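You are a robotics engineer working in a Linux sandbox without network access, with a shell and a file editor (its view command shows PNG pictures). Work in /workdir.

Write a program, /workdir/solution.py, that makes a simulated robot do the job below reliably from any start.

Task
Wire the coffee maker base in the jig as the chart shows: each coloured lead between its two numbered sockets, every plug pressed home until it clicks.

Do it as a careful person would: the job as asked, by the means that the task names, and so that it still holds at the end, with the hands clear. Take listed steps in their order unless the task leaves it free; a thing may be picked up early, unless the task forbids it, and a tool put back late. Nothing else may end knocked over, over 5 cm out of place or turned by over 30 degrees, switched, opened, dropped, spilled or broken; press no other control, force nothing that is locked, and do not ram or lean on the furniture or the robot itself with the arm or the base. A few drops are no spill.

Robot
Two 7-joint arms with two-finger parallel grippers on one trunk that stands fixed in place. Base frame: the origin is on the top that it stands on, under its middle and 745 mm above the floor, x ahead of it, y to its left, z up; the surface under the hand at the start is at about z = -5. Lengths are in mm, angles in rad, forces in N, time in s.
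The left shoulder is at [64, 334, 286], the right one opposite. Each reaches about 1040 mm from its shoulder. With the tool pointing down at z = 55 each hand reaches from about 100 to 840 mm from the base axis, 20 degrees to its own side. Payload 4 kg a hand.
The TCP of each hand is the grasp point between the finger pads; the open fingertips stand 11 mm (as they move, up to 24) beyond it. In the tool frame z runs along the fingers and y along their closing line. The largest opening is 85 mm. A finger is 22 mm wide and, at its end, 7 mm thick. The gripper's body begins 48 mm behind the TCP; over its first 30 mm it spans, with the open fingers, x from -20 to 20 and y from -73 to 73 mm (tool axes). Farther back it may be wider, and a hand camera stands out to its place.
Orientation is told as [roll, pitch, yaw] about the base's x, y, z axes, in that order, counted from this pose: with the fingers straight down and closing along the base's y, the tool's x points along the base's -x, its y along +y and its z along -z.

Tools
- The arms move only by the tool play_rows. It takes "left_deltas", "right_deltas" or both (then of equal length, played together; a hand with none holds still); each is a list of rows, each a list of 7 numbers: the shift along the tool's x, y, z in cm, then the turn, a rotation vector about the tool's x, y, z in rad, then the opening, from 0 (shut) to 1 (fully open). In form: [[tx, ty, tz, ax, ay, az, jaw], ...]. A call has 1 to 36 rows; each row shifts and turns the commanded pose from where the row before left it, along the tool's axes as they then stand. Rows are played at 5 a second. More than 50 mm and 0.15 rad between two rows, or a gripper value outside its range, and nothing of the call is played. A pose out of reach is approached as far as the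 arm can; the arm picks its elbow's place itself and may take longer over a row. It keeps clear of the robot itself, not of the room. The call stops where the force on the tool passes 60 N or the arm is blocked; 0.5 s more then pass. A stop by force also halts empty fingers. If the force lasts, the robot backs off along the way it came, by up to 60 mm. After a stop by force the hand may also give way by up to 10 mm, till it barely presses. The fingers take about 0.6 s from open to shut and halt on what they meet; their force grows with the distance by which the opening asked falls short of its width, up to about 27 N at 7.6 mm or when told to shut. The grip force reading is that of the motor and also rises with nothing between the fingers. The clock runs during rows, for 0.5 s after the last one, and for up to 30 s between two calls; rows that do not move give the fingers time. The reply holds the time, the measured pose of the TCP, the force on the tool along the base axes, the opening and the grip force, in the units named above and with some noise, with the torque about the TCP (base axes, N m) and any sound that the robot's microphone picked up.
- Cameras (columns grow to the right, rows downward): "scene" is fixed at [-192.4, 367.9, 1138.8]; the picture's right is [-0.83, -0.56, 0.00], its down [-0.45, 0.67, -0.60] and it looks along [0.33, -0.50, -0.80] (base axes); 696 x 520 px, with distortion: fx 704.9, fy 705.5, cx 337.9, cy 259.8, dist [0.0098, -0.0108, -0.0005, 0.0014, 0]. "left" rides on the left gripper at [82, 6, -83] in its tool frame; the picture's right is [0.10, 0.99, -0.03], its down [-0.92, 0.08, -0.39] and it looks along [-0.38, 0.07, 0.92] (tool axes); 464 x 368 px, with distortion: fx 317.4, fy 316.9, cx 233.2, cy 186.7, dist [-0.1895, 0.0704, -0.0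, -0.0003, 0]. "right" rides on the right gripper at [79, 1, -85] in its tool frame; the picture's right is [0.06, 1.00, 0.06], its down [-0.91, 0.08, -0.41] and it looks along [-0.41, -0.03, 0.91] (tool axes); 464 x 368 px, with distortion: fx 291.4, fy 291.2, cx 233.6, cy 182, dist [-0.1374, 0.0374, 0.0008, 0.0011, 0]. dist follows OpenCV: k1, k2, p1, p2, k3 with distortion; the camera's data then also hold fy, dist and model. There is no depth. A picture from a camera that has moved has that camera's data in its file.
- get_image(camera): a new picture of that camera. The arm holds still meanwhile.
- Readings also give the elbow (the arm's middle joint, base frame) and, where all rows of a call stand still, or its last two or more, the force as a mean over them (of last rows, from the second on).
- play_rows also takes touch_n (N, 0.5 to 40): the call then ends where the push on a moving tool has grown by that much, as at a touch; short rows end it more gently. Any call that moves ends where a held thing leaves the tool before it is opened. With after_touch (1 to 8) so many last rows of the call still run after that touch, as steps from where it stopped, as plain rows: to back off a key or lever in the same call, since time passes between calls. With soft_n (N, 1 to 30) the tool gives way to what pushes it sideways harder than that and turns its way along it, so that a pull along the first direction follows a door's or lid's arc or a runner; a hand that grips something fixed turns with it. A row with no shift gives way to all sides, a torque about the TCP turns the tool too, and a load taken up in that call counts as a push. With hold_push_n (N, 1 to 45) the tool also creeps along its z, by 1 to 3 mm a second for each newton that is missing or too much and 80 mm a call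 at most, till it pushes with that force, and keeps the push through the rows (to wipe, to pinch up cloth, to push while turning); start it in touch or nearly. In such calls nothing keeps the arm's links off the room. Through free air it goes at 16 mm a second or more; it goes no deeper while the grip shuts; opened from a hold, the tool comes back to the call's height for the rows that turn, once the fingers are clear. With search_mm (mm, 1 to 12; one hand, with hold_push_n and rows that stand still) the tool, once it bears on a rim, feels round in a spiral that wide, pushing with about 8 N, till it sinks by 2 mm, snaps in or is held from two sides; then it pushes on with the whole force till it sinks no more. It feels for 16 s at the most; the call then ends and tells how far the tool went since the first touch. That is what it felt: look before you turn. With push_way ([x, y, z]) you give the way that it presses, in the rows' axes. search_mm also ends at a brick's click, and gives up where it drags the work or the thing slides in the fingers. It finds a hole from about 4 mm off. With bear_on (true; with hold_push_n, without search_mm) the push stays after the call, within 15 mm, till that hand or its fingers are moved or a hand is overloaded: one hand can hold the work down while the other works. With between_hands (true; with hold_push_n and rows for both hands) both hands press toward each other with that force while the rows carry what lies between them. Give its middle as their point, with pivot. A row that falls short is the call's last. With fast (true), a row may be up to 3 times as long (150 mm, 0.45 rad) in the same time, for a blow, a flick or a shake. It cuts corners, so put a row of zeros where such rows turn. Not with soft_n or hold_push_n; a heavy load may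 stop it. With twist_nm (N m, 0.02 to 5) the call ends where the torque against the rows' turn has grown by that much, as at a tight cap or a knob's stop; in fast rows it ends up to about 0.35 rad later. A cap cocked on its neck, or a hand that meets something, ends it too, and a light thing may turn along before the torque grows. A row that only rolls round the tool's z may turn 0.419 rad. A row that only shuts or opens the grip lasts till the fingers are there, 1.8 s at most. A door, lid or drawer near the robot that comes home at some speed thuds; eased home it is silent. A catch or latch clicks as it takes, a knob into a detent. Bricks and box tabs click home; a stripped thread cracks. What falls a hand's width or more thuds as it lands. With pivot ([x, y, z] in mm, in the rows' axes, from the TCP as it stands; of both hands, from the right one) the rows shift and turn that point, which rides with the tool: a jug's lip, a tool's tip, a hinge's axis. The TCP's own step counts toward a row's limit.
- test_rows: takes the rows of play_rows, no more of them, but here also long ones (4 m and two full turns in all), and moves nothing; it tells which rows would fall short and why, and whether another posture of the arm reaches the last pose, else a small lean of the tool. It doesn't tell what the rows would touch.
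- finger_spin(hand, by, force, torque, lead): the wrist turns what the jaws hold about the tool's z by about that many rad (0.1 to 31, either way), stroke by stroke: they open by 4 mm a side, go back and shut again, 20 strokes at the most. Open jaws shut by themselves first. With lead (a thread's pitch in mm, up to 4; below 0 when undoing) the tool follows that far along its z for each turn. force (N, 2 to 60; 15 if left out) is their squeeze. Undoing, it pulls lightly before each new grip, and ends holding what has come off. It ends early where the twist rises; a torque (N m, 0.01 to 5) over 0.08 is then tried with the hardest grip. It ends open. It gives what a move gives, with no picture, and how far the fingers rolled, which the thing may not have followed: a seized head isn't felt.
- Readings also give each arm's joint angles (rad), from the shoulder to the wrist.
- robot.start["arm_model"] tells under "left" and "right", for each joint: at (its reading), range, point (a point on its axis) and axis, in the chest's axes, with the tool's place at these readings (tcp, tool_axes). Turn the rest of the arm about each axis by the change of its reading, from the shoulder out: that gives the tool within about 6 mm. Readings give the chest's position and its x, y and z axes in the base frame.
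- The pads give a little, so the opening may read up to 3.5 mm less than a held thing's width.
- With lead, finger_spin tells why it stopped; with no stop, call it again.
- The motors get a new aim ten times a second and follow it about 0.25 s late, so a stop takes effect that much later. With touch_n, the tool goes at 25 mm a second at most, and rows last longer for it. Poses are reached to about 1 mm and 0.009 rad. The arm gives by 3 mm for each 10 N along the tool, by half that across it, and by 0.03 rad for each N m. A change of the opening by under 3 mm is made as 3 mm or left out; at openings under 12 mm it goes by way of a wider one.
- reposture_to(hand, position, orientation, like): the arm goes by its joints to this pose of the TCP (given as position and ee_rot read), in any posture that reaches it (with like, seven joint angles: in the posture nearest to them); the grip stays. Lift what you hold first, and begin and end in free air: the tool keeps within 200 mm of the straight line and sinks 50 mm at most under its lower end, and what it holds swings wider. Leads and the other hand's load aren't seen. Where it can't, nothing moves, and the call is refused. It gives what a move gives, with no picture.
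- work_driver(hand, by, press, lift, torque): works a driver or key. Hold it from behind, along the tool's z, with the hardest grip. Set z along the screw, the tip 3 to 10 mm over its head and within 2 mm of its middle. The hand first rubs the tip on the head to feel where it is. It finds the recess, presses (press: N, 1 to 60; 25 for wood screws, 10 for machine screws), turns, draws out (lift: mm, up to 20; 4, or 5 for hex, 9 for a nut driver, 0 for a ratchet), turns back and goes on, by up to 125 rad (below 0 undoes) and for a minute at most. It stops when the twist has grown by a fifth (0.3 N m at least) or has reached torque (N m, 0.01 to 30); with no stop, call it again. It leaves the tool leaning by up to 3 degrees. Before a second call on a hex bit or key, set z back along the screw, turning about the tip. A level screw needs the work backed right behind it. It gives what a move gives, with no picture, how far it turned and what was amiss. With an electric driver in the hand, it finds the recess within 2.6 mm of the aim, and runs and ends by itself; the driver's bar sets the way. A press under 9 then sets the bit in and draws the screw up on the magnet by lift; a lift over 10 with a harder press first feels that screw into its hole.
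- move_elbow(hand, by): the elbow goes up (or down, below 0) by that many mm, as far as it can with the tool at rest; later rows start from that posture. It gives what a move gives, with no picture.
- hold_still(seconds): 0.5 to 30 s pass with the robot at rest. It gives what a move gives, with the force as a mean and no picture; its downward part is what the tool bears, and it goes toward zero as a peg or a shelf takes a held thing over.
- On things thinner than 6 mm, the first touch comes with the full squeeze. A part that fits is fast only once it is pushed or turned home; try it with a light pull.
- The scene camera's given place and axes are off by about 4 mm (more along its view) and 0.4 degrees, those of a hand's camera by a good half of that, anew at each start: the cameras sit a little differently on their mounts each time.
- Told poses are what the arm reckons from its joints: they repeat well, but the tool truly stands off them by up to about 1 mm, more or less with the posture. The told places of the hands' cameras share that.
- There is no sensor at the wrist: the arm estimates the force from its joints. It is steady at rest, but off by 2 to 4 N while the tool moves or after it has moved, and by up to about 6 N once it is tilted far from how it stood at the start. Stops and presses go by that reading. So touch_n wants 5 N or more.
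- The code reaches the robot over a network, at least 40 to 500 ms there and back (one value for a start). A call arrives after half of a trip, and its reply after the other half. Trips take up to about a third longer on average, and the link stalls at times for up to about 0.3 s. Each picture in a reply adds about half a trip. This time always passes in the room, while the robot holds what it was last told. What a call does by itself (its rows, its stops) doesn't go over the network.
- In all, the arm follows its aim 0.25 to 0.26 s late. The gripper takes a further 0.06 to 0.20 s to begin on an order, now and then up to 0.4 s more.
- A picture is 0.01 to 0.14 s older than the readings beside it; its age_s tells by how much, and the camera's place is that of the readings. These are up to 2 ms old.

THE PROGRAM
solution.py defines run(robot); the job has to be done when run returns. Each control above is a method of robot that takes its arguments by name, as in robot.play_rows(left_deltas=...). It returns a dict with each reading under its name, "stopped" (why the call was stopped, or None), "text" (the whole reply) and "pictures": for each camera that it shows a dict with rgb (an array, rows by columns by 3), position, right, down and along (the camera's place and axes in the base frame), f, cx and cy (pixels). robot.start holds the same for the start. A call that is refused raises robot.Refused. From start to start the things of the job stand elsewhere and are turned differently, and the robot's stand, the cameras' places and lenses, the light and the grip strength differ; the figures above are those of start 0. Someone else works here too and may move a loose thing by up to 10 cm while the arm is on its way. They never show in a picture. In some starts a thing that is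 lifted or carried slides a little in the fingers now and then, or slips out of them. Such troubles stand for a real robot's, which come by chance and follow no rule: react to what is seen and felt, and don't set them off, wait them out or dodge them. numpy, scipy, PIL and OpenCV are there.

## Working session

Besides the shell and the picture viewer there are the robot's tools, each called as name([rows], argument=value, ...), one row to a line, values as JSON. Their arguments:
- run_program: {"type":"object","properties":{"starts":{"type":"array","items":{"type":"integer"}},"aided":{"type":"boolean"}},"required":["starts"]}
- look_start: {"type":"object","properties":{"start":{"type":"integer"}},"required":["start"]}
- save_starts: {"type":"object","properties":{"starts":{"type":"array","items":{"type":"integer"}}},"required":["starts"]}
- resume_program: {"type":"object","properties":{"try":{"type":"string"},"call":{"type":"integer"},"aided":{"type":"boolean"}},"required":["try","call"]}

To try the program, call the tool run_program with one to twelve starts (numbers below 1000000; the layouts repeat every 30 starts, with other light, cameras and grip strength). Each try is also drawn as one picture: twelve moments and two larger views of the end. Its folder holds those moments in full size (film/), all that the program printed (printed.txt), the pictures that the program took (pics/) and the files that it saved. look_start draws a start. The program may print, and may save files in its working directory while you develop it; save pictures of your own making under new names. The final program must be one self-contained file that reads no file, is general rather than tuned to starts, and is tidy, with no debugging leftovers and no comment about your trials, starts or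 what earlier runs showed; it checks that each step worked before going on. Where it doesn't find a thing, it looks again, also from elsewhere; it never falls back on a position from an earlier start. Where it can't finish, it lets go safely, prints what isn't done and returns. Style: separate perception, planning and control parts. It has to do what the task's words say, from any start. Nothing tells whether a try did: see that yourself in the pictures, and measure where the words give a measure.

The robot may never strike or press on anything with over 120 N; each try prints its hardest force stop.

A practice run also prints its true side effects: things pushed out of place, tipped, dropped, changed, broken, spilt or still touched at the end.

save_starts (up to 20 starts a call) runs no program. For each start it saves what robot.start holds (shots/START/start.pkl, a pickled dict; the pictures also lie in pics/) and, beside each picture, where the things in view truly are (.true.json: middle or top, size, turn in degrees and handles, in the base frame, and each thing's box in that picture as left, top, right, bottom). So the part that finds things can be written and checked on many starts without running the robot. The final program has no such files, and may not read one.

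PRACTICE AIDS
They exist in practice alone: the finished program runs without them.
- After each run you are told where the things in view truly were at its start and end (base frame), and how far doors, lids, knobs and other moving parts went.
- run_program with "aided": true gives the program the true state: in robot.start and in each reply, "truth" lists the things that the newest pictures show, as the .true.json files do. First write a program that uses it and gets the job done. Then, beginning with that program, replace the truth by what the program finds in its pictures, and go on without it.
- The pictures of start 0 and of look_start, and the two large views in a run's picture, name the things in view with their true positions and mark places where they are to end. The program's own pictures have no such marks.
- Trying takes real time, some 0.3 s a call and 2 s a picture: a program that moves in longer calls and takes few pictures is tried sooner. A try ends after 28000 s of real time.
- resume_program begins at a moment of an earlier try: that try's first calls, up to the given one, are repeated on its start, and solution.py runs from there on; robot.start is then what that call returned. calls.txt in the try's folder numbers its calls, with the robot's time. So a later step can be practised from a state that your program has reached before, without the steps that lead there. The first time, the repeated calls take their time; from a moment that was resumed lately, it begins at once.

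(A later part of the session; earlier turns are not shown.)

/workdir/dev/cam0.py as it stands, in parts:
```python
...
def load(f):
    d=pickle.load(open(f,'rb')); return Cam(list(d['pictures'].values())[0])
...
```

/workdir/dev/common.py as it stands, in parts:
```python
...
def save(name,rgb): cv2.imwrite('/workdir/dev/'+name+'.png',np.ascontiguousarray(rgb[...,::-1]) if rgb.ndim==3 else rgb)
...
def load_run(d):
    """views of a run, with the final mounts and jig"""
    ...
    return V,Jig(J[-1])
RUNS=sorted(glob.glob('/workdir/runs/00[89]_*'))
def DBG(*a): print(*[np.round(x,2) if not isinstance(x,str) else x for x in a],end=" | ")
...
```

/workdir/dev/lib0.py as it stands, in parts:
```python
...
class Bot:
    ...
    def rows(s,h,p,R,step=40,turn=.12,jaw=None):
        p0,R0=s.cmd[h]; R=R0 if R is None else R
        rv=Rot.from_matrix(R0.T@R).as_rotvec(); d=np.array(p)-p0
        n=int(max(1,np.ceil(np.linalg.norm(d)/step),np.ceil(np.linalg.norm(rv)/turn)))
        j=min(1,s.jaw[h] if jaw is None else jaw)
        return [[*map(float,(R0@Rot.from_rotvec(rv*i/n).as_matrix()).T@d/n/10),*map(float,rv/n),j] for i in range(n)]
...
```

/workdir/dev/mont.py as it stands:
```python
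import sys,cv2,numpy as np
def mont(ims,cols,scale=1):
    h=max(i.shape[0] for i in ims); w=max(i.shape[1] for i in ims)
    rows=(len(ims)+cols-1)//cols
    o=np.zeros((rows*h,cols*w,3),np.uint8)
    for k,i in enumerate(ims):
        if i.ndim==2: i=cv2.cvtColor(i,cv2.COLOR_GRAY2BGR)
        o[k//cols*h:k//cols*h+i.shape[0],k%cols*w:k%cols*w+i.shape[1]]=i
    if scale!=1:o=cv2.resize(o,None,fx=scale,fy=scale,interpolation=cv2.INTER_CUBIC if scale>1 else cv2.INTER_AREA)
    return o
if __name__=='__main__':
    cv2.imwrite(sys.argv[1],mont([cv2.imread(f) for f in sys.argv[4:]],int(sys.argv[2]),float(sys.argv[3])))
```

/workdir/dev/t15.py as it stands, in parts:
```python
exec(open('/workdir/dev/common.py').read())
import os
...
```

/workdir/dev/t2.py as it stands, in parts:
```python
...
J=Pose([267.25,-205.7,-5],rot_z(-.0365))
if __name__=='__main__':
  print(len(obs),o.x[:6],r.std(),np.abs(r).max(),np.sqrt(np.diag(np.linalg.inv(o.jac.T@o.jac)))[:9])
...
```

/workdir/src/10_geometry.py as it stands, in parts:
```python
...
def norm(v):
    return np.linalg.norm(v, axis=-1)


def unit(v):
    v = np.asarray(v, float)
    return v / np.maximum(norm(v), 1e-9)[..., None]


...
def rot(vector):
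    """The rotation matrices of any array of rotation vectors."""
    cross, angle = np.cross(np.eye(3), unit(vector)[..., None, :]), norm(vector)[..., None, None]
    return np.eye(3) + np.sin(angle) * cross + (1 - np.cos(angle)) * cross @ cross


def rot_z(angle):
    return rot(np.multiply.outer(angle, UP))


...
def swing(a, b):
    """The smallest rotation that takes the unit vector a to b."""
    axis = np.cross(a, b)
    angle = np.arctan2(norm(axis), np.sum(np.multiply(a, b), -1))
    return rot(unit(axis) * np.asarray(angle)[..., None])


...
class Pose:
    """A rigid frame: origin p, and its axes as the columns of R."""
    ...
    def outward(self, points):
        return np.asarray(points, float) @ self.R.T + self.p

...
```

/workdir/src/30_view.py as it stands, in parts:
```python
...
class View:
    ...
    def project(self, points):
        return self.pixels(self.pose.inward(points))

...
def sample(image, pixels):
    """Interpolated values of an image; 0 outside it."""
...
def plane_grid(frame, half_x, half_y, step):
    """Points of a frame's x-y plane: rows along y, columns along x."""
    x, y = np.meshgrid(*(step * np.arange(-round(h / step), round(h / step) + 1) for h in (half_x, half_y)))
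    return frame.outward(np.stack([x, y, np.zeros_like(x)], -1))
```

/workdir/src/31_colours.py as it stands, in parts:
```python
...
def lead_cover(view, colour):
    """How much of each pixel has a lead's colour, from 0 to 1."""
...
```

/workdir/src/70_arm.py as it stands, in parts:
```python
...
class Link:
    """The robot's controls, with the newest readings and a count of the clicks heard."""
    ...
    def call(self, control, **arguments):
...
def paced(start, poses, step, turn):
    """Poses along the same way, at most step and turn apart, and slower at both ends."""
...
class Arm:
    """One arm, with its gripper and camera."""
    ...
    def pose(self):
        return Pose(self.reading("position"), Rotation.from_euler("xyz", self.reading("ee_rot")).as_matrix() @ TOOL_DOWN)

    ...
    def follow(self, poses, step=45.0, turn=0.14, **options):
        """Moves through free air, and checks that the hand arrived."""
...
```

```bash
cd /workdir; sed -n 82,88p runs/011_start2/calls.log | cut -c1-330 | sed 's/q\[[^]]*\]//'; sed -n 46,52p runs/011_start22/calls.log | cut -c1-420; grep -h "probe\|press" runs/011_start{17,9,0}/notes.log | cut -c1-120
```

```text
#82 253s t=149.0 play_rows left 15 {'touch_n': 28.0} p[265.5, -115.6, 73.1] F[-2.8, 7.4, 22.7] w14.4  ['heard: snap']
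#83 254s t=149.8 play_rows left 1  p[265.5, -115.6, 73.0] F[-3.2, 8.1, 24.7] w14.4  
#84 257s t=151.7 play_rows left 17 {'touch_n': 15.3} p[265.5, -115.6, 73.0] F[0.2, 0.9, 0.9] w14.4  ["stopped in row 7 (left hand): the force on the tool changed by as much as was asked; the commanded pose now lies on the row's line, as far along as the tool got"]
#85 258s t=152.9 play_rows left 2  p[265.5, -115.5, 72.9] F[0.5, 0.8, -0.1] w22.4  
#86 259s t=154.5 play_rows left 5  p[265.9, -115.4, 127.2] F[1.3, -0.4, -1.4] w22.4  
#87 265s t=154.5 test_rows left 6  
#88 267s t=159.3 play_rows left 5  p[202.7, -21.7, 136.1] F[0.9, 0.1, 0.2] w22.4  
#46 99s t=78.6 test_rows right 18  
#47 103s t=86.0 play_rows right 19  p[232.2, -173.2, 206.4] F[-1.5, -1.5, 1.0] w85.1 q[-1.02, -0.42, -1.29, 2.23, -0.46, 1.08, 1.55] 
#48 105s t=86.0 get_image None 0 {'camera': 'right'} 
#49 106s t=86.0 test_rows right 6  
#50 108s t=89.8 play_rows right 10  p[316.0, -233.6, 156.1] F[0.0, -1.1, 0.8] w85.1 q[-2.17, -0.64, -1.77, 2.12, -0.75, 1.32, 1.33] 
#51 109s t=89.8 get_image None 0 {'camera': 'right'} 
#52 140s t=89.8 test_rows right 21  ['right hand would fall short: row 19, 20, 21 (row 19: joint 1 at its end (1 is at the shoulder); short by 17.0 mm and 0.0 rad; another posture of the arm reaches the last pose)']
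#74 probe [0.00 0.00 -0.28] [-0.0 0.2 -4.3] [0.3 0.5 3.3] err[-0.46 0.22 0.25] yaw-0 tilt0/1
#76 press 40.00 5.40 [0.80 -1.00 1.10] 1
#78 press 50.00 0.00 [0.80 -0.50 0.90] 1
#104 probe [0.00 0.00 -0.26] [0.4 -0.4 -1.7] [-0.3 1.1 2.4] err[-0.08 -0.03 0.75] yaw-0 tilt0/0
#109 probe [0.40 -0.40 0.08] [-0.2 -0.1 -6.2] [-2.1 -0.4 1.9] err[-0.68 0.27 0.25] yaw-0 tilt0/0
#111 press 40.00 3.80 [-1.9 0.9 3.0] 2
#113 press 50.00 0.00 [-1.4 0.8 2.8] 2
#139 probe [0.00 0.00 -0.17] [-0.3 -0.3 -4.5] [-0.1 -0.4 2.4] err[0.12 0.02 1.06] yaw-0 tilt0/0
#141 press 40.00 5.20 [-1.4 -0.8 1.8] 3
#143 press 50.00 0.00 [-0.9 -1.2 1.6] 3
#169 probe [0.00 0.00 -0.28] [0.63 -0.24 -0.54] [-0.1 -0.7 3.8] err[-0.25 -0.26 1.02] yaw0 tilt0/1
#174 probe [0.60 -0.20 -0.62] [-0.2 0.2 -4.3] [-0.3 0.9 2.5] err[-0.1 0.1 1.2] yaw0 tilt0/1
#177 press 40.00 5.00 [-1.1 -1.8 4.3] 4
#179 press 50.00 0.00 [-1.5 -1.0 2.4] 4
#256 probe [0.00 0.00 0.12] [0.2 1.8 -9.9] [1.2 0.7 1.6] err[-0.73 0.50 -0.22] yaw2 tilt0/3
#285 probe [0.20 0.20 -0.41] [-0.3 -0.3 -5.8] [1.00 0.10 1.00] err[-0.73 -0.90 0.59] yaw0 tilt0/0
#287 press 40.00 3.90 [3.0 -1.0 1.0] 5
#289 press 50.00 0.00 [3.7 -0.9 1.4] 5
#382 probe [0.00 0.00 -0.12] [0.7 -0.1 -1.7] [-0.1 0.9 1.9] err[0.79 -0.42 0.76] yaw-0 tilt0/0
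#387 probe [0.40 0.00 0.04] [-0.2 -0.1 -6.0] [2.0 0.0 1.7] err[0.89 -0.42 0.46] yaw-0 tilt0/0
#389 press 40.00 3.70 [0.8 4.8 2.4] 6
#391 press 50.00 0.00 [0.2 4.1 2.5] 6
#417 probe [0.00 0.00 -0.09] [0.0 0.4 -4.2] [-0.1 -1.5 5.6] err[0.51 -0.26 0.18] yaw0 tilt0/0
#419 press 40.00 5.90 [-0.40 0.00 0.40] 7
#421 press 50.00 0.00 [0.80 -0.50 -0.10] 7
#74 probe [0.00 0.00 -0.20] [-0.3 -0.8 -1.3] [0.40 0.20 0.00] err[0.53 0.33 0.52] yaw-0 tilt0/0
#79 probe [0.00 -0.40 -0.12] [-0.1 0.1 -6.6] [0.20 -0.20 -1.10] err[-0.28 0.23 0.22] yaw-0 tilt0/0
#81 press 40.00 2.80 [0.50 0.70 0.50] 1
#83 press 50.00 0.00 [0.80 0.50 0.80] 1
#170 probe [0.00 0.00 -0.64] [-0.3 -0.8 -9.5] [0.00 0.80 -0.80] err[0.13 -1.00 -0.21] yaw-0 tilt0/1
#201 probe [0.00 0.40 0.25] [-0.1 -1.3 -7.8] [-2.4 5.9 23.2] err[0.83 -0.84 -0.96] yaw0 tilt0/0
#203 press 40.00 0.00 [-0.10 1.10 0.90] 2
#77 probe [0.00 0.00 -0.09] [0.1 -0.5 -2.1] [-2.9 1.0 0.7] err[-0.41 0.30 -0.19] yaw0 tilt0/2
#82 probe [0.00 -0.40 0.29] [-0.8 0.0 -7.3] [-1.3 -0.3 1.3] err[-0.28 -0.13 -0.39] yaw0 tilt0/2
#84 press 40.00 3.20 [0.1 1.1 1.5] 1
#86 press 50.00 0.40 [-0.7 0.0 2.7] 1
#271 probe [0.00 0.20 -0.15] [-0.0 -0.3 -6.3] [-1.5 9.1 23.3] err[0.04 -0.62 0.78] yaw0 tilt0/0
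#273 press 40.00 1.90 [-0.8 1.1 3.4] 2
#276 press 50.00 0.10 [0.6 -10.5 -15.0] 2
```

```bash
cd /workdir; grep -h "play_rows" runs/01[01]*/calls.log | grep -o "\[['\"].*" | grep -v "changed by as much" | sed 's/[0-9.]\+/N/g' | sort | uniq -c | sort -rn | head -5 | cut -c1-400; f(){ echo == $1; grep -v "search\|no way\|close\|press\|cal \|out of reach" runs/011_start$1/notes.log | awk -v a=$2 -v b=$3 '{n=substr($1,2)+0; if(n>=a&&n<=b)print}' | cut -c1-125; }; f 0 88 240; f 12 0 200
```

```text
      4 ['stops so far: N, the hardest at N N']
      4 ['heard: snap']
      1 ['right hand out of reach, approached as far as the arm can: row N (row N: joint N at its end (N is at the shoulder); short by N mm and N rad)']
      1 ['heard: snap', 'stops so far: N, the hardest at N N', 'stopped in row N (right hand): the force on the tool passed its limit at N N (the readings are from after the stop); the commanded pose is now the measured one']
== 0
#97 measure left 3 0.27 0.13 3.00 err[-0.13 0.26 -0.29] yaw-13 tilt93/94
#98 MOVE brown 13.4 l x-14>0 h148 x t14/14 turn15 s21 to[-155.1 91.0]
#101 entry (0.42 1.00 [-3.0 0.5 6.0] 0.06) err[-0.13 0.26 -0.29] yaw-13 tilt93/94
#102 SETBACK a brown plug seems to have been moved
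#111 measure left 3 0.26 0.13 3.00 err[0.01 0.32 -0.36] yaw-21 tilt92/94
#112 MOVE brown 13.9 l x-14>0 h148 x t14/14 turn15 s21 to[-155.0 91.0]
#115 entry (0.18 0.35 [-0.50 -0.55 0.14] 0.06) err[0.01 0.32 -0.36] yaw-21 tilt92/94
#119 grip 2.30 14.50 [-1.5 -1.1 0.2] [25.8] err[-0.99 -0.68 -0.36] yaw-41 tilt92/99
#124 laid err[1.9 -15.8 6.8] yaw122 tilt93/57
#138 measure left 4 0.36 0.12 4.00 err[-0.34 0.33 0.49] yaw0 tilt92/90
#139 MOVE brown 12.3 l x-168>0 h-20 x t14/14 turn60 s4 to[-135.3 201.0]
#142 entry (0.26 1.00 [-0.9 -0.2 2.1] 0.05) err[-0.34 0.34 0.49] yaw0 tilt92/90
#146 grip 6.50 14.50 [-1.5 -0.7 0.5] [25.8] err[-0.34 0.34 0.49] yaw0 tilt92/90
#151 laid err[-0.55 -0.25 0.57] yaw3 tilt92/89
#168 measure left 5 0.40 0.10 4.00 err[-0.59 -0.36 -0.16] yaw0 tilt92/90
#169 MOVE brown 11.1 l x-122>0 h-75 x t20/20 turn0.0 s13 to[-135.3 200.8]
#172 entry (0.40 0.68 [-0.23 -0.47 -0.75] 0.08) err[-0.59 -0.36 -0.16] yaw0 tilt92/90
#176 grip 2.00 14.50 [-1.5 -0.2 1.0] [26.4] err[-0.59 0.64 -0.16] yaw1 tilt92/90
#181 laid err[0.71 -0.26 -0.06] yaw4 tilt92/93
#198 measure left 5 0.50 0.05 4.00 err[-0.76 -0.56 0.04] yaw0 tilt92/90
#201 MOVE brown 11.0 r x-124>0 h-82 x t20/20 turn0.0 s13 to[-135.3 200.8]
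#204 entry (0.29 1.00 [-0.6 -0.1 1.7] 0.05) err[-0.76 -0.56 0.04] yaw0 tilt92/90
#208 grip 2.00 14.50 [0.8 -1.1 2.0] [26.7] err[1.2 -1.6 -1.0] yaw-3 tilt92/94
#213 laid err[1.8 -1.0 -0.2] yaw1 tilt92/97
#232 measure left 5 0.51 0.07 4.00 err[-0.93 -0.92 -0.05] yaw1 tilt91/90
#233 MOVE brown 10.7 l x-126>0 h-92 x t32/32 turn0.0 s13 to[-135.3 200.6]
#236 entry (0.41 0.68 [0.68 0.34 -0.33] 0.12) err[-0.94 -0.92 -0.06] yaw1 tilt91/90
#240 grip 2.00 14.50 [-0.5 -1.5 2.4] [22.7] err[-2.9 -1.9 -0.1] yaw6 tilt91/89
== 12
#60 measure right 3 0.17 0.20 2.93 err[0.12 -0.46 0.47] yaw2 tilt92/90
#63 MOVE brown 13.7 l x-19>0 h83 x t14/14 turn-15 s20 to[-85.1 251.5]
#66 entry (0.21 1.00 [-0.94 -0.10 0.41] 0.05) err[0.13 -0.45 0.47] yaw2 tilt92/90
#70 grip 0.70 14.24 [0.40 -0.10 -0.60] [90.6] err[-0.87 -0.45 0.47] yaw7 tilt92/87
#72 SETBACK the fingers missed a brown plug
#81 measure left 3 0.15 0.18 2.99 err[-0.15 -0.09 1.07] yaw2 tilt90/88
#84 MOVE brown 15.0 r x-18>0 h73 x t14/14 turn-30 s20 to[-59.6 278.4]
#87 entry (0.05 0.72 [0.01 -0.17 -0.03] 0.04) err[-0.15 -0.08 1.07] yaw2 tilt90/88
#91 grip 1.50 14.24 [-1.3 0.8 0.4] [90.5] err[0.85 -0.08 1.07] yaw1 tilt90/89
#96 laid err[-0.7 0.8 1.7] yaw73 tilt90/48
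#113 measure right 5 0.53 0.07 4.00 err[-0.58 -0.29 -0.17] yaw-0 tilt95/93
#114 MOVE brown 11.8 r x-51>0 h63 x t20/20 turn45 s12 to[-59.9 252.4]
#117 entry (0.27 0.69 [0.21 -0.58 -0.20] 0.00) err[-0.57 -0.30 -0.17] yaw-0 tilt95/93
#121 grip 0.70 14.24 [0.00 1.00 0.80] [91.1] err[0.4 -3.3 -0.2] yaw27 tilt95/95
#123 SETBACK the fingers missed a brown plug
#140 measure left 5 0.57 0.05 4.00 err[-0.47 0.42 0.65] yaw1 tilt91/90
#143 MOVE brown 9.4 r x-54>0 h45 x t51/40 turn63
```

```bash
cd /workdir; cat > dev/n.sh <<'E'
#!/bin/bash
# n.sh run start from to
grep -v "search\|no way\|close\|press\|cal \|out of reach" /workdir/runs/$1_start$2/notes.log | awk -v a=$3 -v b=$4 '{n=substr($1,2)+0; if(n>=a&&n<=b)print}' | cut -c1-${5:-125}
E
chmod +x dev/n.sh; dev/n.sh 011 12 143 200; dev/n.sh 011 9 85 175; dev/n.sh 011 17 190 350 | grep -v "entry\|aim"; cat > dev/t19.py <<'E'
exec(open('/workdir/dev/common.py').read())
def crops(d,colour,lo,hi,near=None):
    V,jig=load_run(d); N=[int(f[-8:-4]) for f in sorted(glob.glob(d+'/v*.pkl'))]; out=[]
    for n,v in zip(N,V):
        if lo<=n<=hi:
            T=[t for t in v.truth if t['name']==colour+' plug']
            if not T: continue
            t=max(T,key=lambda t:t['tilt']) if near is None else min(T,key=lambda t:norm(np.subtract(t['centre'],near))); c=np.array(t['centre'])
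            F=Pose(c,swing(v.pose.R[:,2],unit(c-v.pose.p))@v.pose.R); px=v.project(plane_grid(F,30,30,.3))
            im=np.ascontiguousarray(sample(v.rgb,px)); m=np.uint8(sample(lead_cover(v,colour),px)>.5)
            cv2.drawContours(im,cv2.findContours(m,cv2.RETR_LIST,cv2.CHAIN_APPROX_NONE)[0],-1,(0,255,255),1); cv2.putText(im,str(n),(2,12),0,.45,(255,255,0)); out.append(im)
    return out
if __name__=='__main__':
    a=sys.argv[1:]; ims=[]
    for i in range(0,len(a),4): ims+=crops('/workdir/runs/'+a[i],a[i+1],int(a[i+2]),int(a[i+3]))
    save('m1',mont(ims,5,1))
E
OMP_NUM_THREADS=1 python3 dev/t19.py 011_start12 brown 125 140 011_start0 brown 185 198
```

```text
#143 MOVE brown 9.4 r x-54>0 h45 x t51/40 turn63
#94 SETBACK a brown plug is no longer where it was
#109 measure left 3 0.35 0.14 3.00 err[0.55 -0.10 0.18] yaw-8 tilt87/90
#110 MOVE brown 19.5 l x-83>0 h-100 x t0/0 turn30 s36 to[-159.4 51.1]
#113 entry (0.35 1.00 [-1.2 -0.6 2.5] 0.12) err[0.55 -0.10 0.18] yaw15 tilt87/89
#117 grip 1.90 13.32 [0.9 1.7 -0.3] [49.1] err[0.6 -2.1 -1.8] yaw21 tilt87/65
#121 SETBACK the left hand didn't arrive (stopped in row 23 (left hand): the force on the tool changed by as much as was aske
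#136 measure left 3 0.25 0.08 3.00 err[0.17 0.21 -0.21] yaw-1 tilt55/55
#137 MOVE brown 6.2 l x-69>3 h165 x t45/10 turn-61
#140 entry (0.24 0.74 [-0.9 -0.1 1.4] 0.11) err[0.17 0.21 -0.21] yaw-1 tilt55/55
#142 met [2.3 -0.1 11.7]
#143 SETBACK the fingers met something beside a brown plug
#152 measure left 3 0.23 0.08 3.00 err[0.07 -0.13 0.09] yaw-1 tilt56/55
#153 MOVE brown 8.8 l x-70>0 h-105 x t46/10 turn30
#156 entry (0.14 0.99 [0.62 -0.65 -1.20] 0.07) err[0.07 -0.13 0.09] yaw-1 tilt56/55
#160 grip 13.10 13.32 [1.2 -0.6 1.4] [48.6] err[0.07 -0.13 0.09] yaw0 tilt56/55
#164 aim None [-0.45 -0.57 -0.00] err[0.41 -0.79 0.09] yaw-1 tilt0/1
#166 aim None False err[0.41 -1.09 0.19] yaw-1 tilt0/1
#170 probe [0.00 0.00 -0.64] [-0.3 -0.8 -9.5] [0.00 0.80 -0.80] err[0.13 -1.00 -0.21] yaw-0 tilt0/1
#171 in err[-0.02 0.38 -0.25] yaw-1 tilt0/1
#190 measure left 3 0.21 0.24 3.00 err[-0.30 0.31 0.35] yaw6 tilt92/90
#191 MOVE blue 11.1 l x74>0 h93 x t14/14 turn-45 s20 to[-134.9 250.6]
#198 grip 0.40 13.87 [0.70 0.00 0.70] [93.3] err[-0.30 0.31 0.36] yaw6 tilt92/90
#200 SETBACK the fingers missed a blue plug
#209 measure left 3 0.13 0.21 3.00 err[-0.35 0.36 0.42] yaw3 tilt91/90
#212 MOVE blue 11.7 r x74>0 h92 x t14/14 turn-45 s20 to[-134.9 250.6]
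#219 grip 0.80 13.87 [0.50 -1.10 0.30] [95.7] err[1.6 2.4 0.4] yaw7 tilt91/90
#225 laid err[5.8 -0.5 2.1] yaw15 tilt91/90
#238 measure left 3 0.15 0.23 3.00 err[-0.25 0.60 0.48] yaw-51 tilt88/90
#239 MOVE blue 7.9 l x-133>0 h150 y t58/30 turn63
#246 grip 14.10 13.87 [0.60 0.50 1.10] [95.8] err[-0.24 0.60 0.48] yaw115 tilt88/90
#256 probe [0.00 0.00 0.12] [0.2 1.8 -9.9] [1.2 0.7 1.6] err[-0.73 0.50 -0.22] yaw2 tilt0/3
#257 in err[0.08 0.20 -0.21] yaw2 tilt0/3
#265 measure left 2 0.07 1.00 2.00 err[0.08 -0.03 0.79] yaw-1 tilt0/0
#268 MOVE blue 2.4 r x26>2 h-135 x t0/0 turn64
#275 grip 14.10 13.87 [1.3 0.5 0.6] [95.3] err[0.08 -0.03 0.79] yaw-1 tilt0/0
#285 probe [0.20 0.20 -0.41] [-0.3 -0.3 -5.8] [1.00 0.10 1.00] err[-0.73 -0.90 0.59] yaw0 tilt0/0
#289 in err[0.57 -0.51 0.49] yaw0 tilt0/0
#300 SETBACK a blue plug is no longer where it was
#315 measure right 3 0.34 0.09 2.88 err[0.34 -0.52 0.64] yaw1 tilt85/83
#318 MOVE blue 9.4 l x-64>0 h-105 x t14/14 turn15 s4 to[-109.5 252.6]
#325 grip 1.30 13.86 [0.3 -0.2 1.5] [95.5] err[0.34 0.48 0.64] yaw-3 tilt85/80
#329 SETBACK the left hand didn't arrive (stopped in row 19 (left hand): the force on the tool changed by as much as was aske
#344 measure left 3 0.20 0.21 2.98 err[-0.04 0.03 0.71] yaw-1 tilt90/88
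#347 MOVE blue 9.5 r x-63>0 h-129 x t0/0 turn-15 s4 to[-106.9 257.1]
```

View /workdir/dev/m1.png

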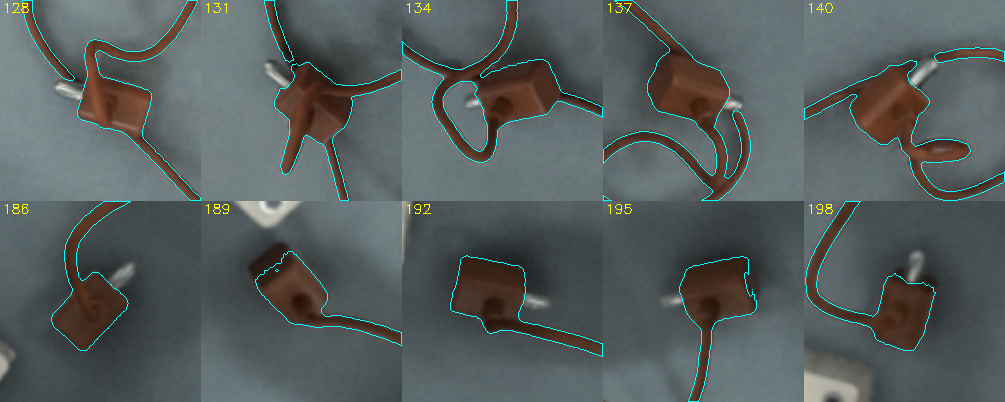

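```bash
cd /workdir; sed -n 118,120p runs/011_start9/calls.log | cut -c1-200;  sed -n 326,328p runs/011_start17/calls.log | cut -c1-200; grep "passed its limit" -B2 runs/011_start17/calls.log | cut -c1-130; dev/n.sh 011 9 55 70; cat > dev/t20.py <<'E'
exec(open('/workdir/dev/common.py').read())
a=sys.argv[1:]; ims=[]
for i in range(0,len(a),3):
    for f in sorted(glob.glob(f'/workdir/runs/{a[i]}/v*.pkl')):
        n=int(f[-8:-4])
        if int(a[i+1])<=n<=int(a[i+2]):
            im=np.ascontiguousarray(pickle.load(open(f,'rb'))['pic']['rgb']); cv2.putText(im,str(n),(4,24),0,.8,(255,255,0),2); ims.append(im)
save('m1',mont(ims,min(len(ims),3 if len(ims)<=6 else 4),.8 if len(ims)<=6 else .65))
E
python3 dev/t20.py 011_start9 60 88 011_start17 265 295
```

```text
#118 380s t=232.9 play_rows left 27 {'touch_n': 15.0} p[161.6, -74.8, 119.7] F[4.9, -2.8, -6.1] w2.4 q[1.93, 0.62, 0.89, 1.92, -0.61, 0.89, -1.13] ["stopped in row 23 (left hand): the force on the too
#119 396s t=239.0 play_rows left 26 {'touch_n': 10.0} p[160.3, -75.3, 18.9] F[0.7, 1.4, 5.3] w2.4 q[1.8, 0.8, 0.7, 1.98, -0.84, 0.67, -0.96] 
#120 402s t=241.2 play_rows left 2  p[160.3, -75.3, 19.9] F[0.9, 0.3, 0.5] w13.1 q[1.8, 0.8, 0.7, 1.98, -0.83, 0.67, -0.96] 
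#326 1158s t=678.8 play_rows left 21 {'touch_n': 15.0} p[226.8, -22.5, 114.8] F[1.8, -5.2, -7.0] w1.3 q[1.09, 0.58, -0.25, 1.81, 0.35, 0.99, 0.48] ["stopped in row 19 (left hand): the force on the too
#327 1186s t=683.9 play_rows left 24 {'touch_n': 10.0} p[223.5, -20.4, 40.0] F[0.7, -1.1, 2.6] w1.3 q[1.12, 0.72, -0.21, 1.87, 0.42, 0.8, 0.4] ["stopped in row 21 (left hand): the force on the tool ch
#328 1192s t=685.2 play_rows left 2  p[223.5, -20.4, 39.9] F[-0.9, -1.0, 1.3] w12.8 q[1.12, 0.72, -0.21, 1.87, 0.42, 0.8, 0.39] 
#417 1480s t=864.2 play_rows right 15 {'touch_n': 28.0} p[348.9, -55.1, 76.9] F[-0.1, -1.5, 5.6] w14.1 q[0.24, 0.7, -0.78, 1.96, 0
#418 1481s t=865.1 play_rows right 1  p[348.9, -55.1, 76.9] F[0.2, -1.3, 5.7] w14.1 q[0.24, 0.7, -0.78, 1.96, 0.71, 0.77, 1.18] 
#419 1486s t=867.9 play_rows right 17 {'touch_n': 34.3} p[348.8, -55.4, 71.0] F[-0.4, 0.0, 0.4] w14.1 q[0.25, 0.71, -0.76, 1.97, 0
#56 measure left 2 0.23 1.00 2.00 err[0.89 -0.08 -0.29] yaw-0 tilt0/0
#57 MOVE brown 2.7 l x-25>1 h135 x t0/0 turn49
#60 entry (0.20 1.00 [0.70 0.06 -0.28] 0.01) err[0.89 -0.08 -0.29] yaw-0 tilt0/0
#64 grip 13.10 13.32 [-0.60 -0.20 -0.90] [48.9] err[-0.11 -0.08 -0.29] yaw-0 tilt0/0
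#68 aim 0.20 [0.54 -0.09 -0.00] err[0.54 -0.59 0.71] yaw-0 tilt0/0
#70 aim 0.15 [0.29 -0.08 -0.00] err[0.03 0.03 -0.38] yaw-0 tilt0/0
```

View /workdir/dev/m1.png

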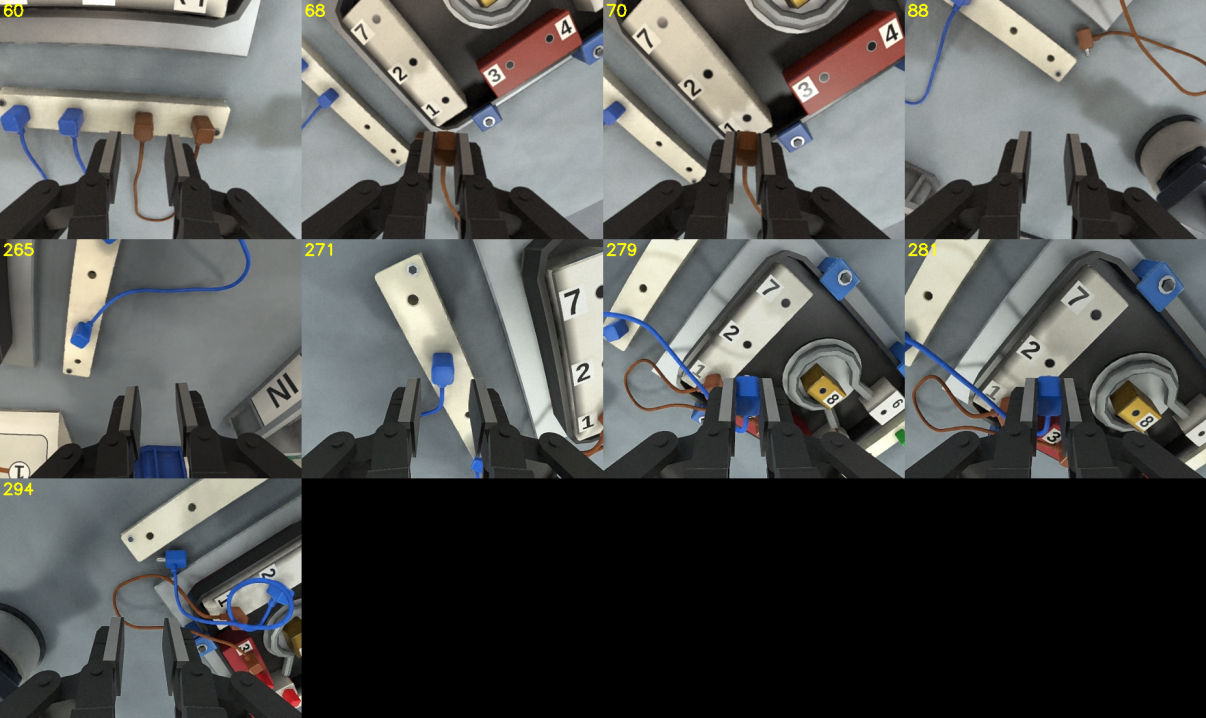

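```bash
cd /workdir; python3 dev/t20.py 011_start9 103 130 011_start17 309 341; grep "passed its limit" runs/011_start17/calls.log | cut -c1-60
```

```text
#419 1486s t=867.9 play_rows right 17 {'touch_n': 34.3} p[34
```

View /workdir/dev/m1.png

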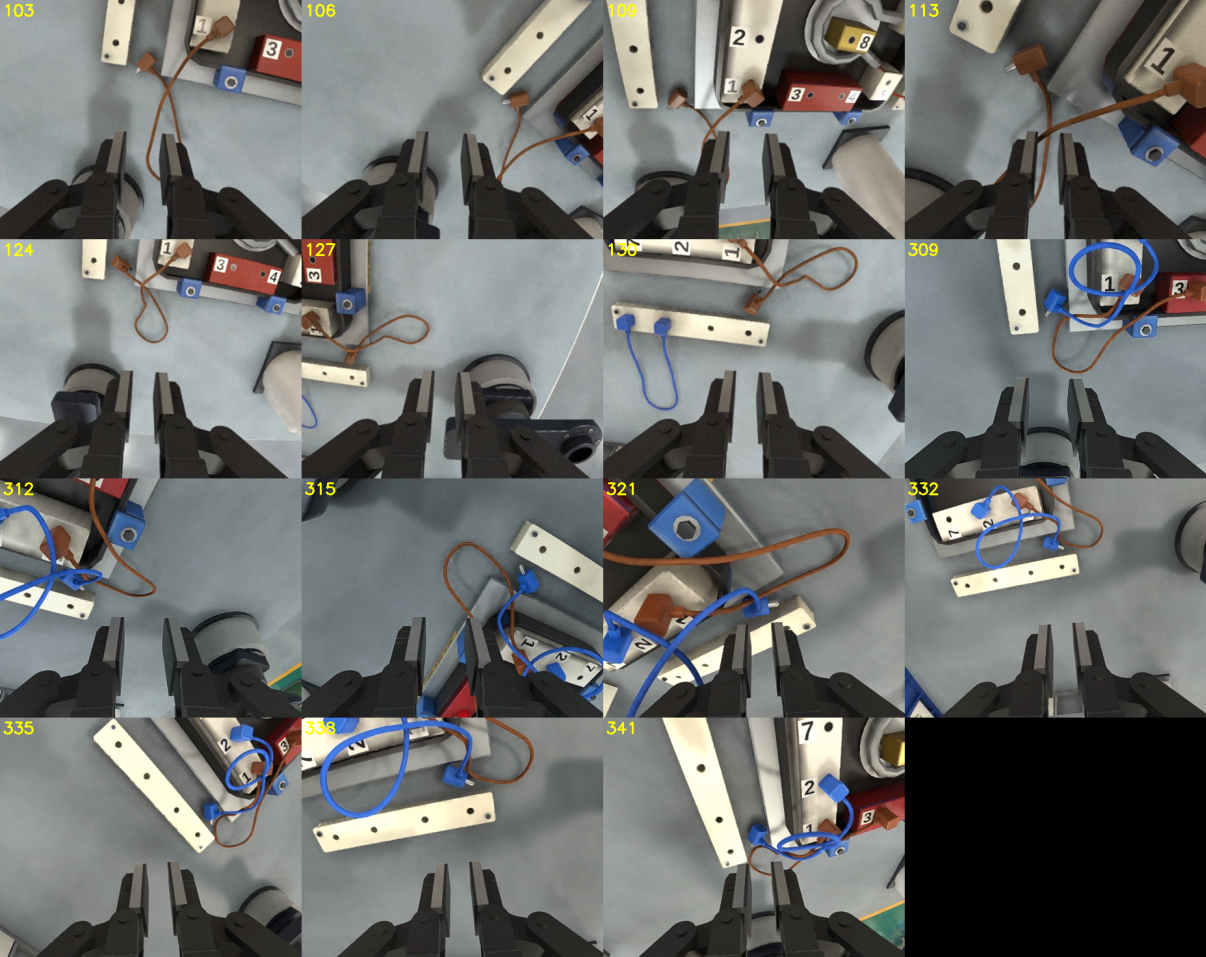

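```bash
cd /workdir; sed -n 64,67p runs/011_start9/calls.log | cut -c1-100; cat > solution.py <<'E'
import numpy as np, cv2
from scipy.spatial.transform import Rotation as Ro
def run(robot):
    ims=[]
    def look():
        r=robot.get_image(camera='scene')
        print(r['left_position'],[(t['centre'],t['yaw'],t['tilt']) for t in r['truth'] if t['name']=='brown plug'])
        p=r['pictures']['scene']; d=np.array([220,0,30.])-p['position']; u=int(p['cx']+p['f']*(d@p['right'])/(d@p['along'])); v=int(p['cy']+p['f']*(d@p['down'])/(d@p['along']))
        im=np.pad(np.array(p['rgb']),((100,100),(100,100),(0,0)))[v:v+200,u:u+200]; ims.append(cv2.resize(im,None,fx=1.5,fy=1.5))
        return r
    r=look()
    def go(d,turn,n):
        R=Ro.from_euler('xyz',r['left_ee_rot']).as_matrix()@np.diag([-1,1,-1.]); rows=[]
        for i in range(n):
            rows.append([*(R.T@np.array(d)/10/n),0,0,-turn/n,0]); R=R@Ro.from_rotvec([0,0,-turn/n]).as_matrix()
        robot.play_rows(left_deltas=rows)
    for d,t,n in [((0,0,45),0,3),((0,0,22),0,2),((0,0,22),0,2)]+[((-6,-25,0),.21,2)]*4:
        go(d,t,n); r=look()
    cv2.imwrite('m.png',np.vstack([np.hstack(ims[:4]),np.hstack(ims[4:])])[...,::-1])
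E
```

```text
#64 200s t=132.2 play_rows left 2  p[253.7, -11.9, 36.7] F[-0.6, -0.2, -0.9] w13.1 q[1.19, 0.63, 0.1
#65 205s t=134.6 play_rows left 8  p[253.9, -11.9, 124.5] F[0.0, 1.0, -1.8] w13.1 q[1.25, 0.45, 0.26
#66 205s t=134.6 test_rows left 7  
#67 212s t=137.8 play_rows left 11  p[229.2, -109.2, 124.6] F[-0.5, 1.2, -0.9] w13.1 q[1.51, 0.61, 0
```

resume_program(try="011_start9", call=64, aided=true)

```text
start 9: the program crashed; ended at 133 s after 1 calls; force stops 0; side effects: cw brown lead b is still touched; picture: runs/012_start9/film.png
truly, at the start (base frame, mm): brown lead middle [238.0, 74.0, 1.0]; brown plug middle [211.0, -5.0, 13.0], turned 176.0 degrees; brown plug middle [253.0, -8.0, 13.0], turned 176.0 degrees; blue lead middle [331.0, 67.0, 1.0]; blue plug middle [305.0, -12.0, 13.0], turned 176.0 degrees; blue plug middle [348.0, -15.0, 13.0], turned 176.0 degrees; red lead middle [190.0, -405.0, 3.0]; red plug middle [210.0, -306.0, 11.0], turned 57.0 degrees; red plug middle [229.0, -365.0, 13.0], turned 1.0 degrees; green lead middle [296.0, -451.0, 1.0]; green plug middle [280.0, -369.0, 13.0], turned -4.0 degrees; green plug middle [322.0, -372.0, 13.0], turned -4.0 degrees; wiring chart middle [618.0, -220.0, 126.0], turned -84.0 degrees; crate middle [612.0, -658.0, 25.0], turned -98.0 degrees; crate middle [306.0, -773.0, 25.0], turned -2.0 degrees
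truly, at the end (base frame, mm): brown lead middle [238.0, 74.0, 1.0]; brown plug middle [211.0, -5.0, 13.0], turned 176.0 degrees; brown plug middle [254.0, -8.0, 13.0], turned 176.0 degrees; blue lead middle [331.0, 67.0, 1.0]; blue plug middle [305.0, -12.0, 13.0], turned 176.0 degrees; blue plug middle [348.0, -15.0, 13.0], turned 176.0 degrees; red lead middle [190.0, -405.0, 3.0]; red plug middle [210.0, -306.0, 11.0], turned 57.0 degrees; red plug middle [229.0, -365.0, 13.0], turned 1.0 degrees; green lead middle [296.0, -451.0, 1.0]; green plug middle [280.0, -369.0, 13.0], turned -4.0 degrees; green plug middle [322.0, -372.0, 13.0], turned -4.0 degrees; crate middle [384.0, 333.0, 25.0], turned 0.0 degrees; crate middle [306.0, -773.0, 25.0], turned -2.0 degrees; wiring chart middle [618.0, -220.0, 126.0], turned -84.0 degrees
Traceback (most recent call last):
  File "solution.py", line 11, in run
    r=look()
  File "solution.py", line 7, in look
    print(r['left_position'],[(t['centre'],t['yaw'],t['tilt']) for t in r['truth'] if t['name']=='brown plug'])
          ~^^^^^^^^^^^^^^^^^
KeyError: 'left_position'
```

```bash
cd /workdir; sed -i "s/print(r\['left_position'\],/print(S['left_position'],/; s/r\['left_ee_rot'\]/S['left_ee_rot']/; s/        robot.play_rows(left_deltas=rows)/        S.update(robot.play_rows(left_deltas=rows))/; s/    ims=\[\]/    ims=[]; S=dict(robot.start)/" solution.py
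```

```text
(no output)
```

resume_program(try="011_start9", call=64, aided=true)

```text
start 9: the program ran to its end; ended at 144 s after 15 calls; force stops 0; side effects: cw brown lead b is still touched; picture: runs/013_start9/film.png
truly, at the start (base frame, mm): brown lead middle [238.0, 74.0, 1.0]; brown plug middle [211.0, -5.0, 13.0], turned 176.0 degrees; brown plug middle [253.0, -8.0, 13.0], turned 176.0 degrees; blue lead middle [331.0, 67.0, 1.0]; blue plug middle [305.0, -12.0, 13.0], turned 176.0 degrees; blue plug middle [348.0, -15.0, 13.0], turned 176.0 degrees; red lead middle [190.0, -405.0, 3.0]; red plug middle [210.0, -306.0, 11.0], turned 57.0 degrees; red plug middle [229.0, -365.0, 13.0], turned 1.0 degrees; green lead middle [296.0, -451.0, 1.0]; green plug middle [280.0, -369.0, 13.0], turned -4.0 degrees; green plug middle [322.0, -372.0, 13.0], turned -4.0 degrees; wiring chart middle [618.0, -220.0, 126.0], turned -84.0 degrees; crate middle [612.0, -658.0, 25.0], turned -98.0 degrees; crate middle [306.0, -773.0, 25.0], turned -2.0 degrees
truly, at the end (base frame, mm): brown lead middle [147.0, -65.0, 66.0]; brown plug middle [193.0, -36.0, 2.0], turned -132.0 degrees; brown plug middle [227.0, -109.0, 102.0], turned -136.0 degrees; blue lead middle [331.0, 67.0, 1.0]; blue plug middle [305.0, -12.0, 13.0], turned 176.0 degrees; blue plug middle [348.0, -15.0, 13.0], turned 176.0 degrees; red lead middle [190.0, -405.0, 3.0]; red plug middle [210.0, -306.0, 11.0], turned 57.0 degrees; red plug middle [229.0, -365.0, 13.0], turned 1.0 degrees; green lead middle [296.0, -451.0, 1.0]; green plug middle [280.0, -369.0, 13.0], turned -4.0 degrees; green plug middle [322.0, -372.0, 13.0], turned -4.0 degrees; crate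 middle [306.0, -773.0, 25.0], turned -2.0 degrees; wiring chart middle [618.0, -220.0, 126.0], turned -84.0 degrees
[253.7, -11.9, 36.9] [([211.0, -5.0, 13.0], 176.0, 0), ([254.0, -8.0, 13.0], 176.0, 0)]
[253.4, -11.5, 81.7] [([211.0, -5.0, 13.0], 176.0, 0), ([253.0, -8.0, 58.0], 176.0, 0)]
[254.2, -11.6, 103.7] [([211.0, -5.0, 13.0], 176.0, 0), ([254.0, -8.0, 80.0], 176.0, 0)]
[253.7, -11.5, 125.5] [([211.0, -5.0, 13.0], 176.0, 0), ([254.0, -8.0, 101.0], 176.0, 0)]
[247.5, -36.9, 125.3] [([211.0, -6.0, 14.0], 176.0, 6), ([247.0, -33.0, 101.0], -172.0, 0)]
[241.2, -62.2, 125.8] [([210.0, -10.0, 17.0], 176.0, 28), ([240.0, -59.0, 102.0], -160.0, 0)]
[235.5, -86.7, 124.9] [([196.0, -32.0, 12.0], 113.0, 130), ([233.0, -83.0, 101.0], -149.0, 0)]
[229.9, -111.7, 125.7] [([195.0, -35.0, 6.0], 154.0, 113), ([227.0, -109.0, 102.0], -136.0, 0)]
```

View /workdir/runs/013_start9/m.png

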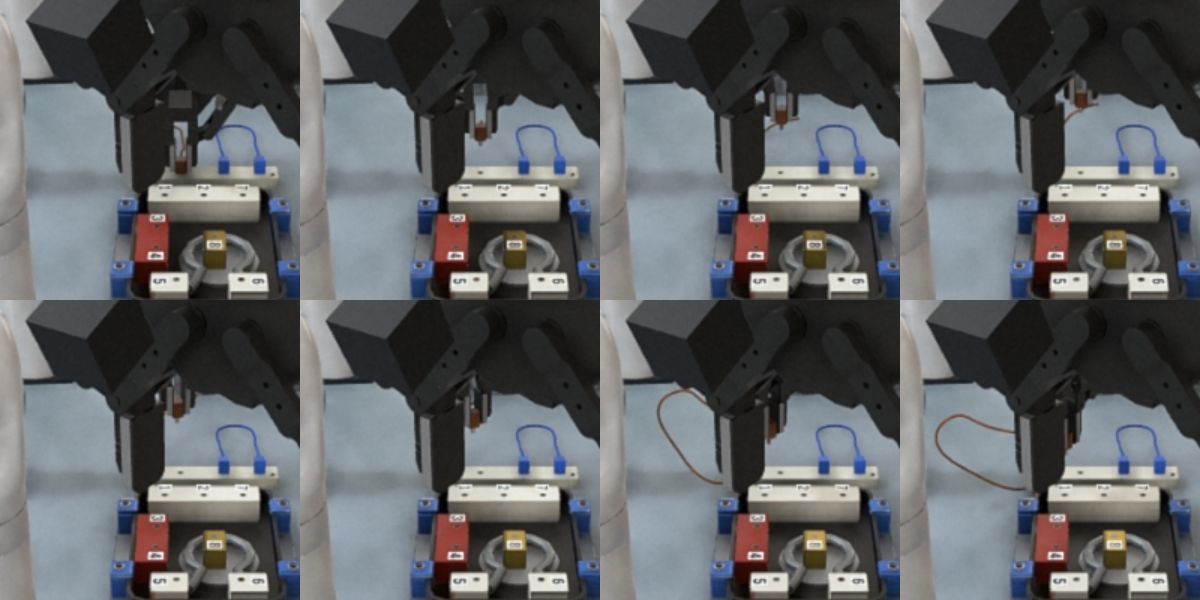

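```bash
cd /workdir; cat > dev/x1.py <<'E'
def note(*a): pass
def run(robot):
    link=Link(robot); link.readings['arm_model']=pickle.load(open('/workdir/shots/9/start.pkl','rb'))['arm_model'] if 0 else None
    arm=Arm.__new__(Arm); arm.link=link; arm.side='left'; arm.aim=arm.pose; arm.opening=0; arm.free_moves=5
    link.call('get_image',camera='scene')
    P0=arm.aim; c=P0.outward((0,0,18))
    def mate():
        t=min([t for t in link.readings['truth'] if t['name']=='brown plug'],key=lambda t:t['centre'][2]); return t['tilt'],int(t['yaw'])
    def pose(dx,dy,dz,turn,pitch=0):
        Q=rot_z(np.radians(turn))@rot((-np.radians(pitch),0,0)); return Pose(c+(dx,dy,dz)+Q@(P0.p-c),Q@P0.R)
    def trial(name,W):
        done=[pose(0,0,45,0)]; arm.follow(done,step=16,turn=.1); out=[]
        for q in paced(done[0],[pose(*w) for w in W],22,.3):
            arm.follow([q],step=16,turn=.12); done.append(q); out.append(mate())
            if out[-1][0]>9: break
        print(name,'ok' if out[-1][0]<=9 else 'TIP at %s'%np.round(q.outward((0,0,18))-c),' '.join('%d/%d'%o for o in out))
        arm.follow(done[::-1],step=16,turn=.1)
    trial('z50',[(0,0,50,0),(-25,-97,50,49)])
    trial('z65',[(0,0,65,0),(-25,-97,65,49)])
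    trial('turn first',[(0,0,75,60),(-25,-97,75,49)])
    trial('turn last',[(0,0,75,0),(-25,-97,75,0),(-25,-97,75,49)])
    trial('opposite',[(0,0,75,-45),(-25,-97,75,-45)])
    trial('sleeve down',[(0,0,75,0,30),(-25,-97,75,49,30)])
    trial('sleeve up',[(0,0,75,0,-30),(-25,-97,75,49,-30)])
    trial('wide',[(50,0,75,20),(50,-70,75,49),(-25,-97,75,49)])
    trial('z75',[(0,0,75,0),(-25,-97,75,49)])
E
cat src/*.py dev/x1.py > solution.py
```

```text
(no output)
```

resume_program(try="011_start9", call=64, aided=true)

```text
start 9: the program ran to its end; ended at 296 s after 95 calls; force stops 0; side effects: cw brown lead b is still touched; picture: runs/014_start9/film.png
truly, at the start (base frame, mm): brown lead middle [238.0, 74.0, 1.0]; brown plug middle [211.0, -5.0, 13.0], turned 176.0 degrees; brown plug middle [253.0, -8.0, 13.0], turned 176.0 degrees; blue lead middle [331.0, 67.0, 1.0]; blue plug middle [305.0, -12.0, 13.0], turned 176.0 degrees; blue plug middle [348.0, -15.0, 13.0], turned 176.0 degrees; red lead middle [190.0, -405.0, 3.0]; red plug middle [210.0, -306.0, 11.0], turned 57.0 degrees; red plug middle [229.0, -365.0, 13.0], turned 1.0 degrees; green lead middle [296.0, -451.0, 1.0]; green plug middle [280.0, -369.0, 13.0], turned -4.0 degrees; green plug middle [322.0, -372.0, 13.0], turned -4.0 degrees; wiring chart middle [618.0, -220.0, 126.0], turned -84.0 degrees; crate middle [612.0, -658.0, 25.0], turned -98.0 degrees; crate middle [306.0, -773.0, 25.0], turned -2.0 degrees
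truly, at the end (base frame, mm): brown lead middle [273.0, 53.0, 15.0]; brown plug middle [211.0, -6.0, 13.0], turned 161.0 degrees; brown plug middle [254.0, -8.0, 58.0], turned 176.0 degrees; blue lead middle [332.0, 67.0, 1.0]; blue plug middle [306.0, -12.0, 13.0], turned 170.0 degrees; blue plug middle [348.0, -15.0, 13.0], turned 176.0 degrees; red lead middle [190.0, -405.0, 3.0]; red plug middle [210.0, -306.0, 11.0], turned 57.0 degrees; red plug middle [229.0, -365.0, 13.0], turned 1.0 degrees; green lead middle [296.0, -451.0, 1.0]; green plug middle [280.0, -369.0, 13.0], turned -4.0 degrees; green plug middle [322.0, -372.0, 13.0], turned -4.0 degrees; crate middle [384.0, 333.0, 25.0], turned 0.0 degrees; crate middle [306.0, -773.0, 25.0], turned -2.0 degrees; wiring chart middle [618.0, -220.0, 126.0], turned -84.0 degrees
z50 ok 0/176 0/176 0/176 0/176 0/175 0/175
z65 ok 0/144 0/143 0/145 0/156 0/166 0/167 0/167
turn first ok 0/163 0/163 0/163 0/-148 0/-148 0/-148 0/-148 0/-148 0/-148 0/-148
turn last ok 0/-144 0/-157 0/-165 0/-179 0/171 0/161 0/161 0/161 0/161 0/161
opposite ok 0/158 0/158 0/159 0/159 0/159 0/156 0/151 0/145 5/136
sleeve down ok 0/137 0/141 0/151 0/159 0/163 0/163 0/163 0/161
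sleeve up TIP at [-25. -97.  75.] 0/161 0/167 0/168 0/171 5/172 5/172 9/170 13/164
wide ok 0/168 0/168 0/168 0/168 0/168 0/168 0/167 0/167 0/166 0/166 0/166
z75 ok 0/166 0/167 0/167 0/167 0/167 0/167 0/167
```

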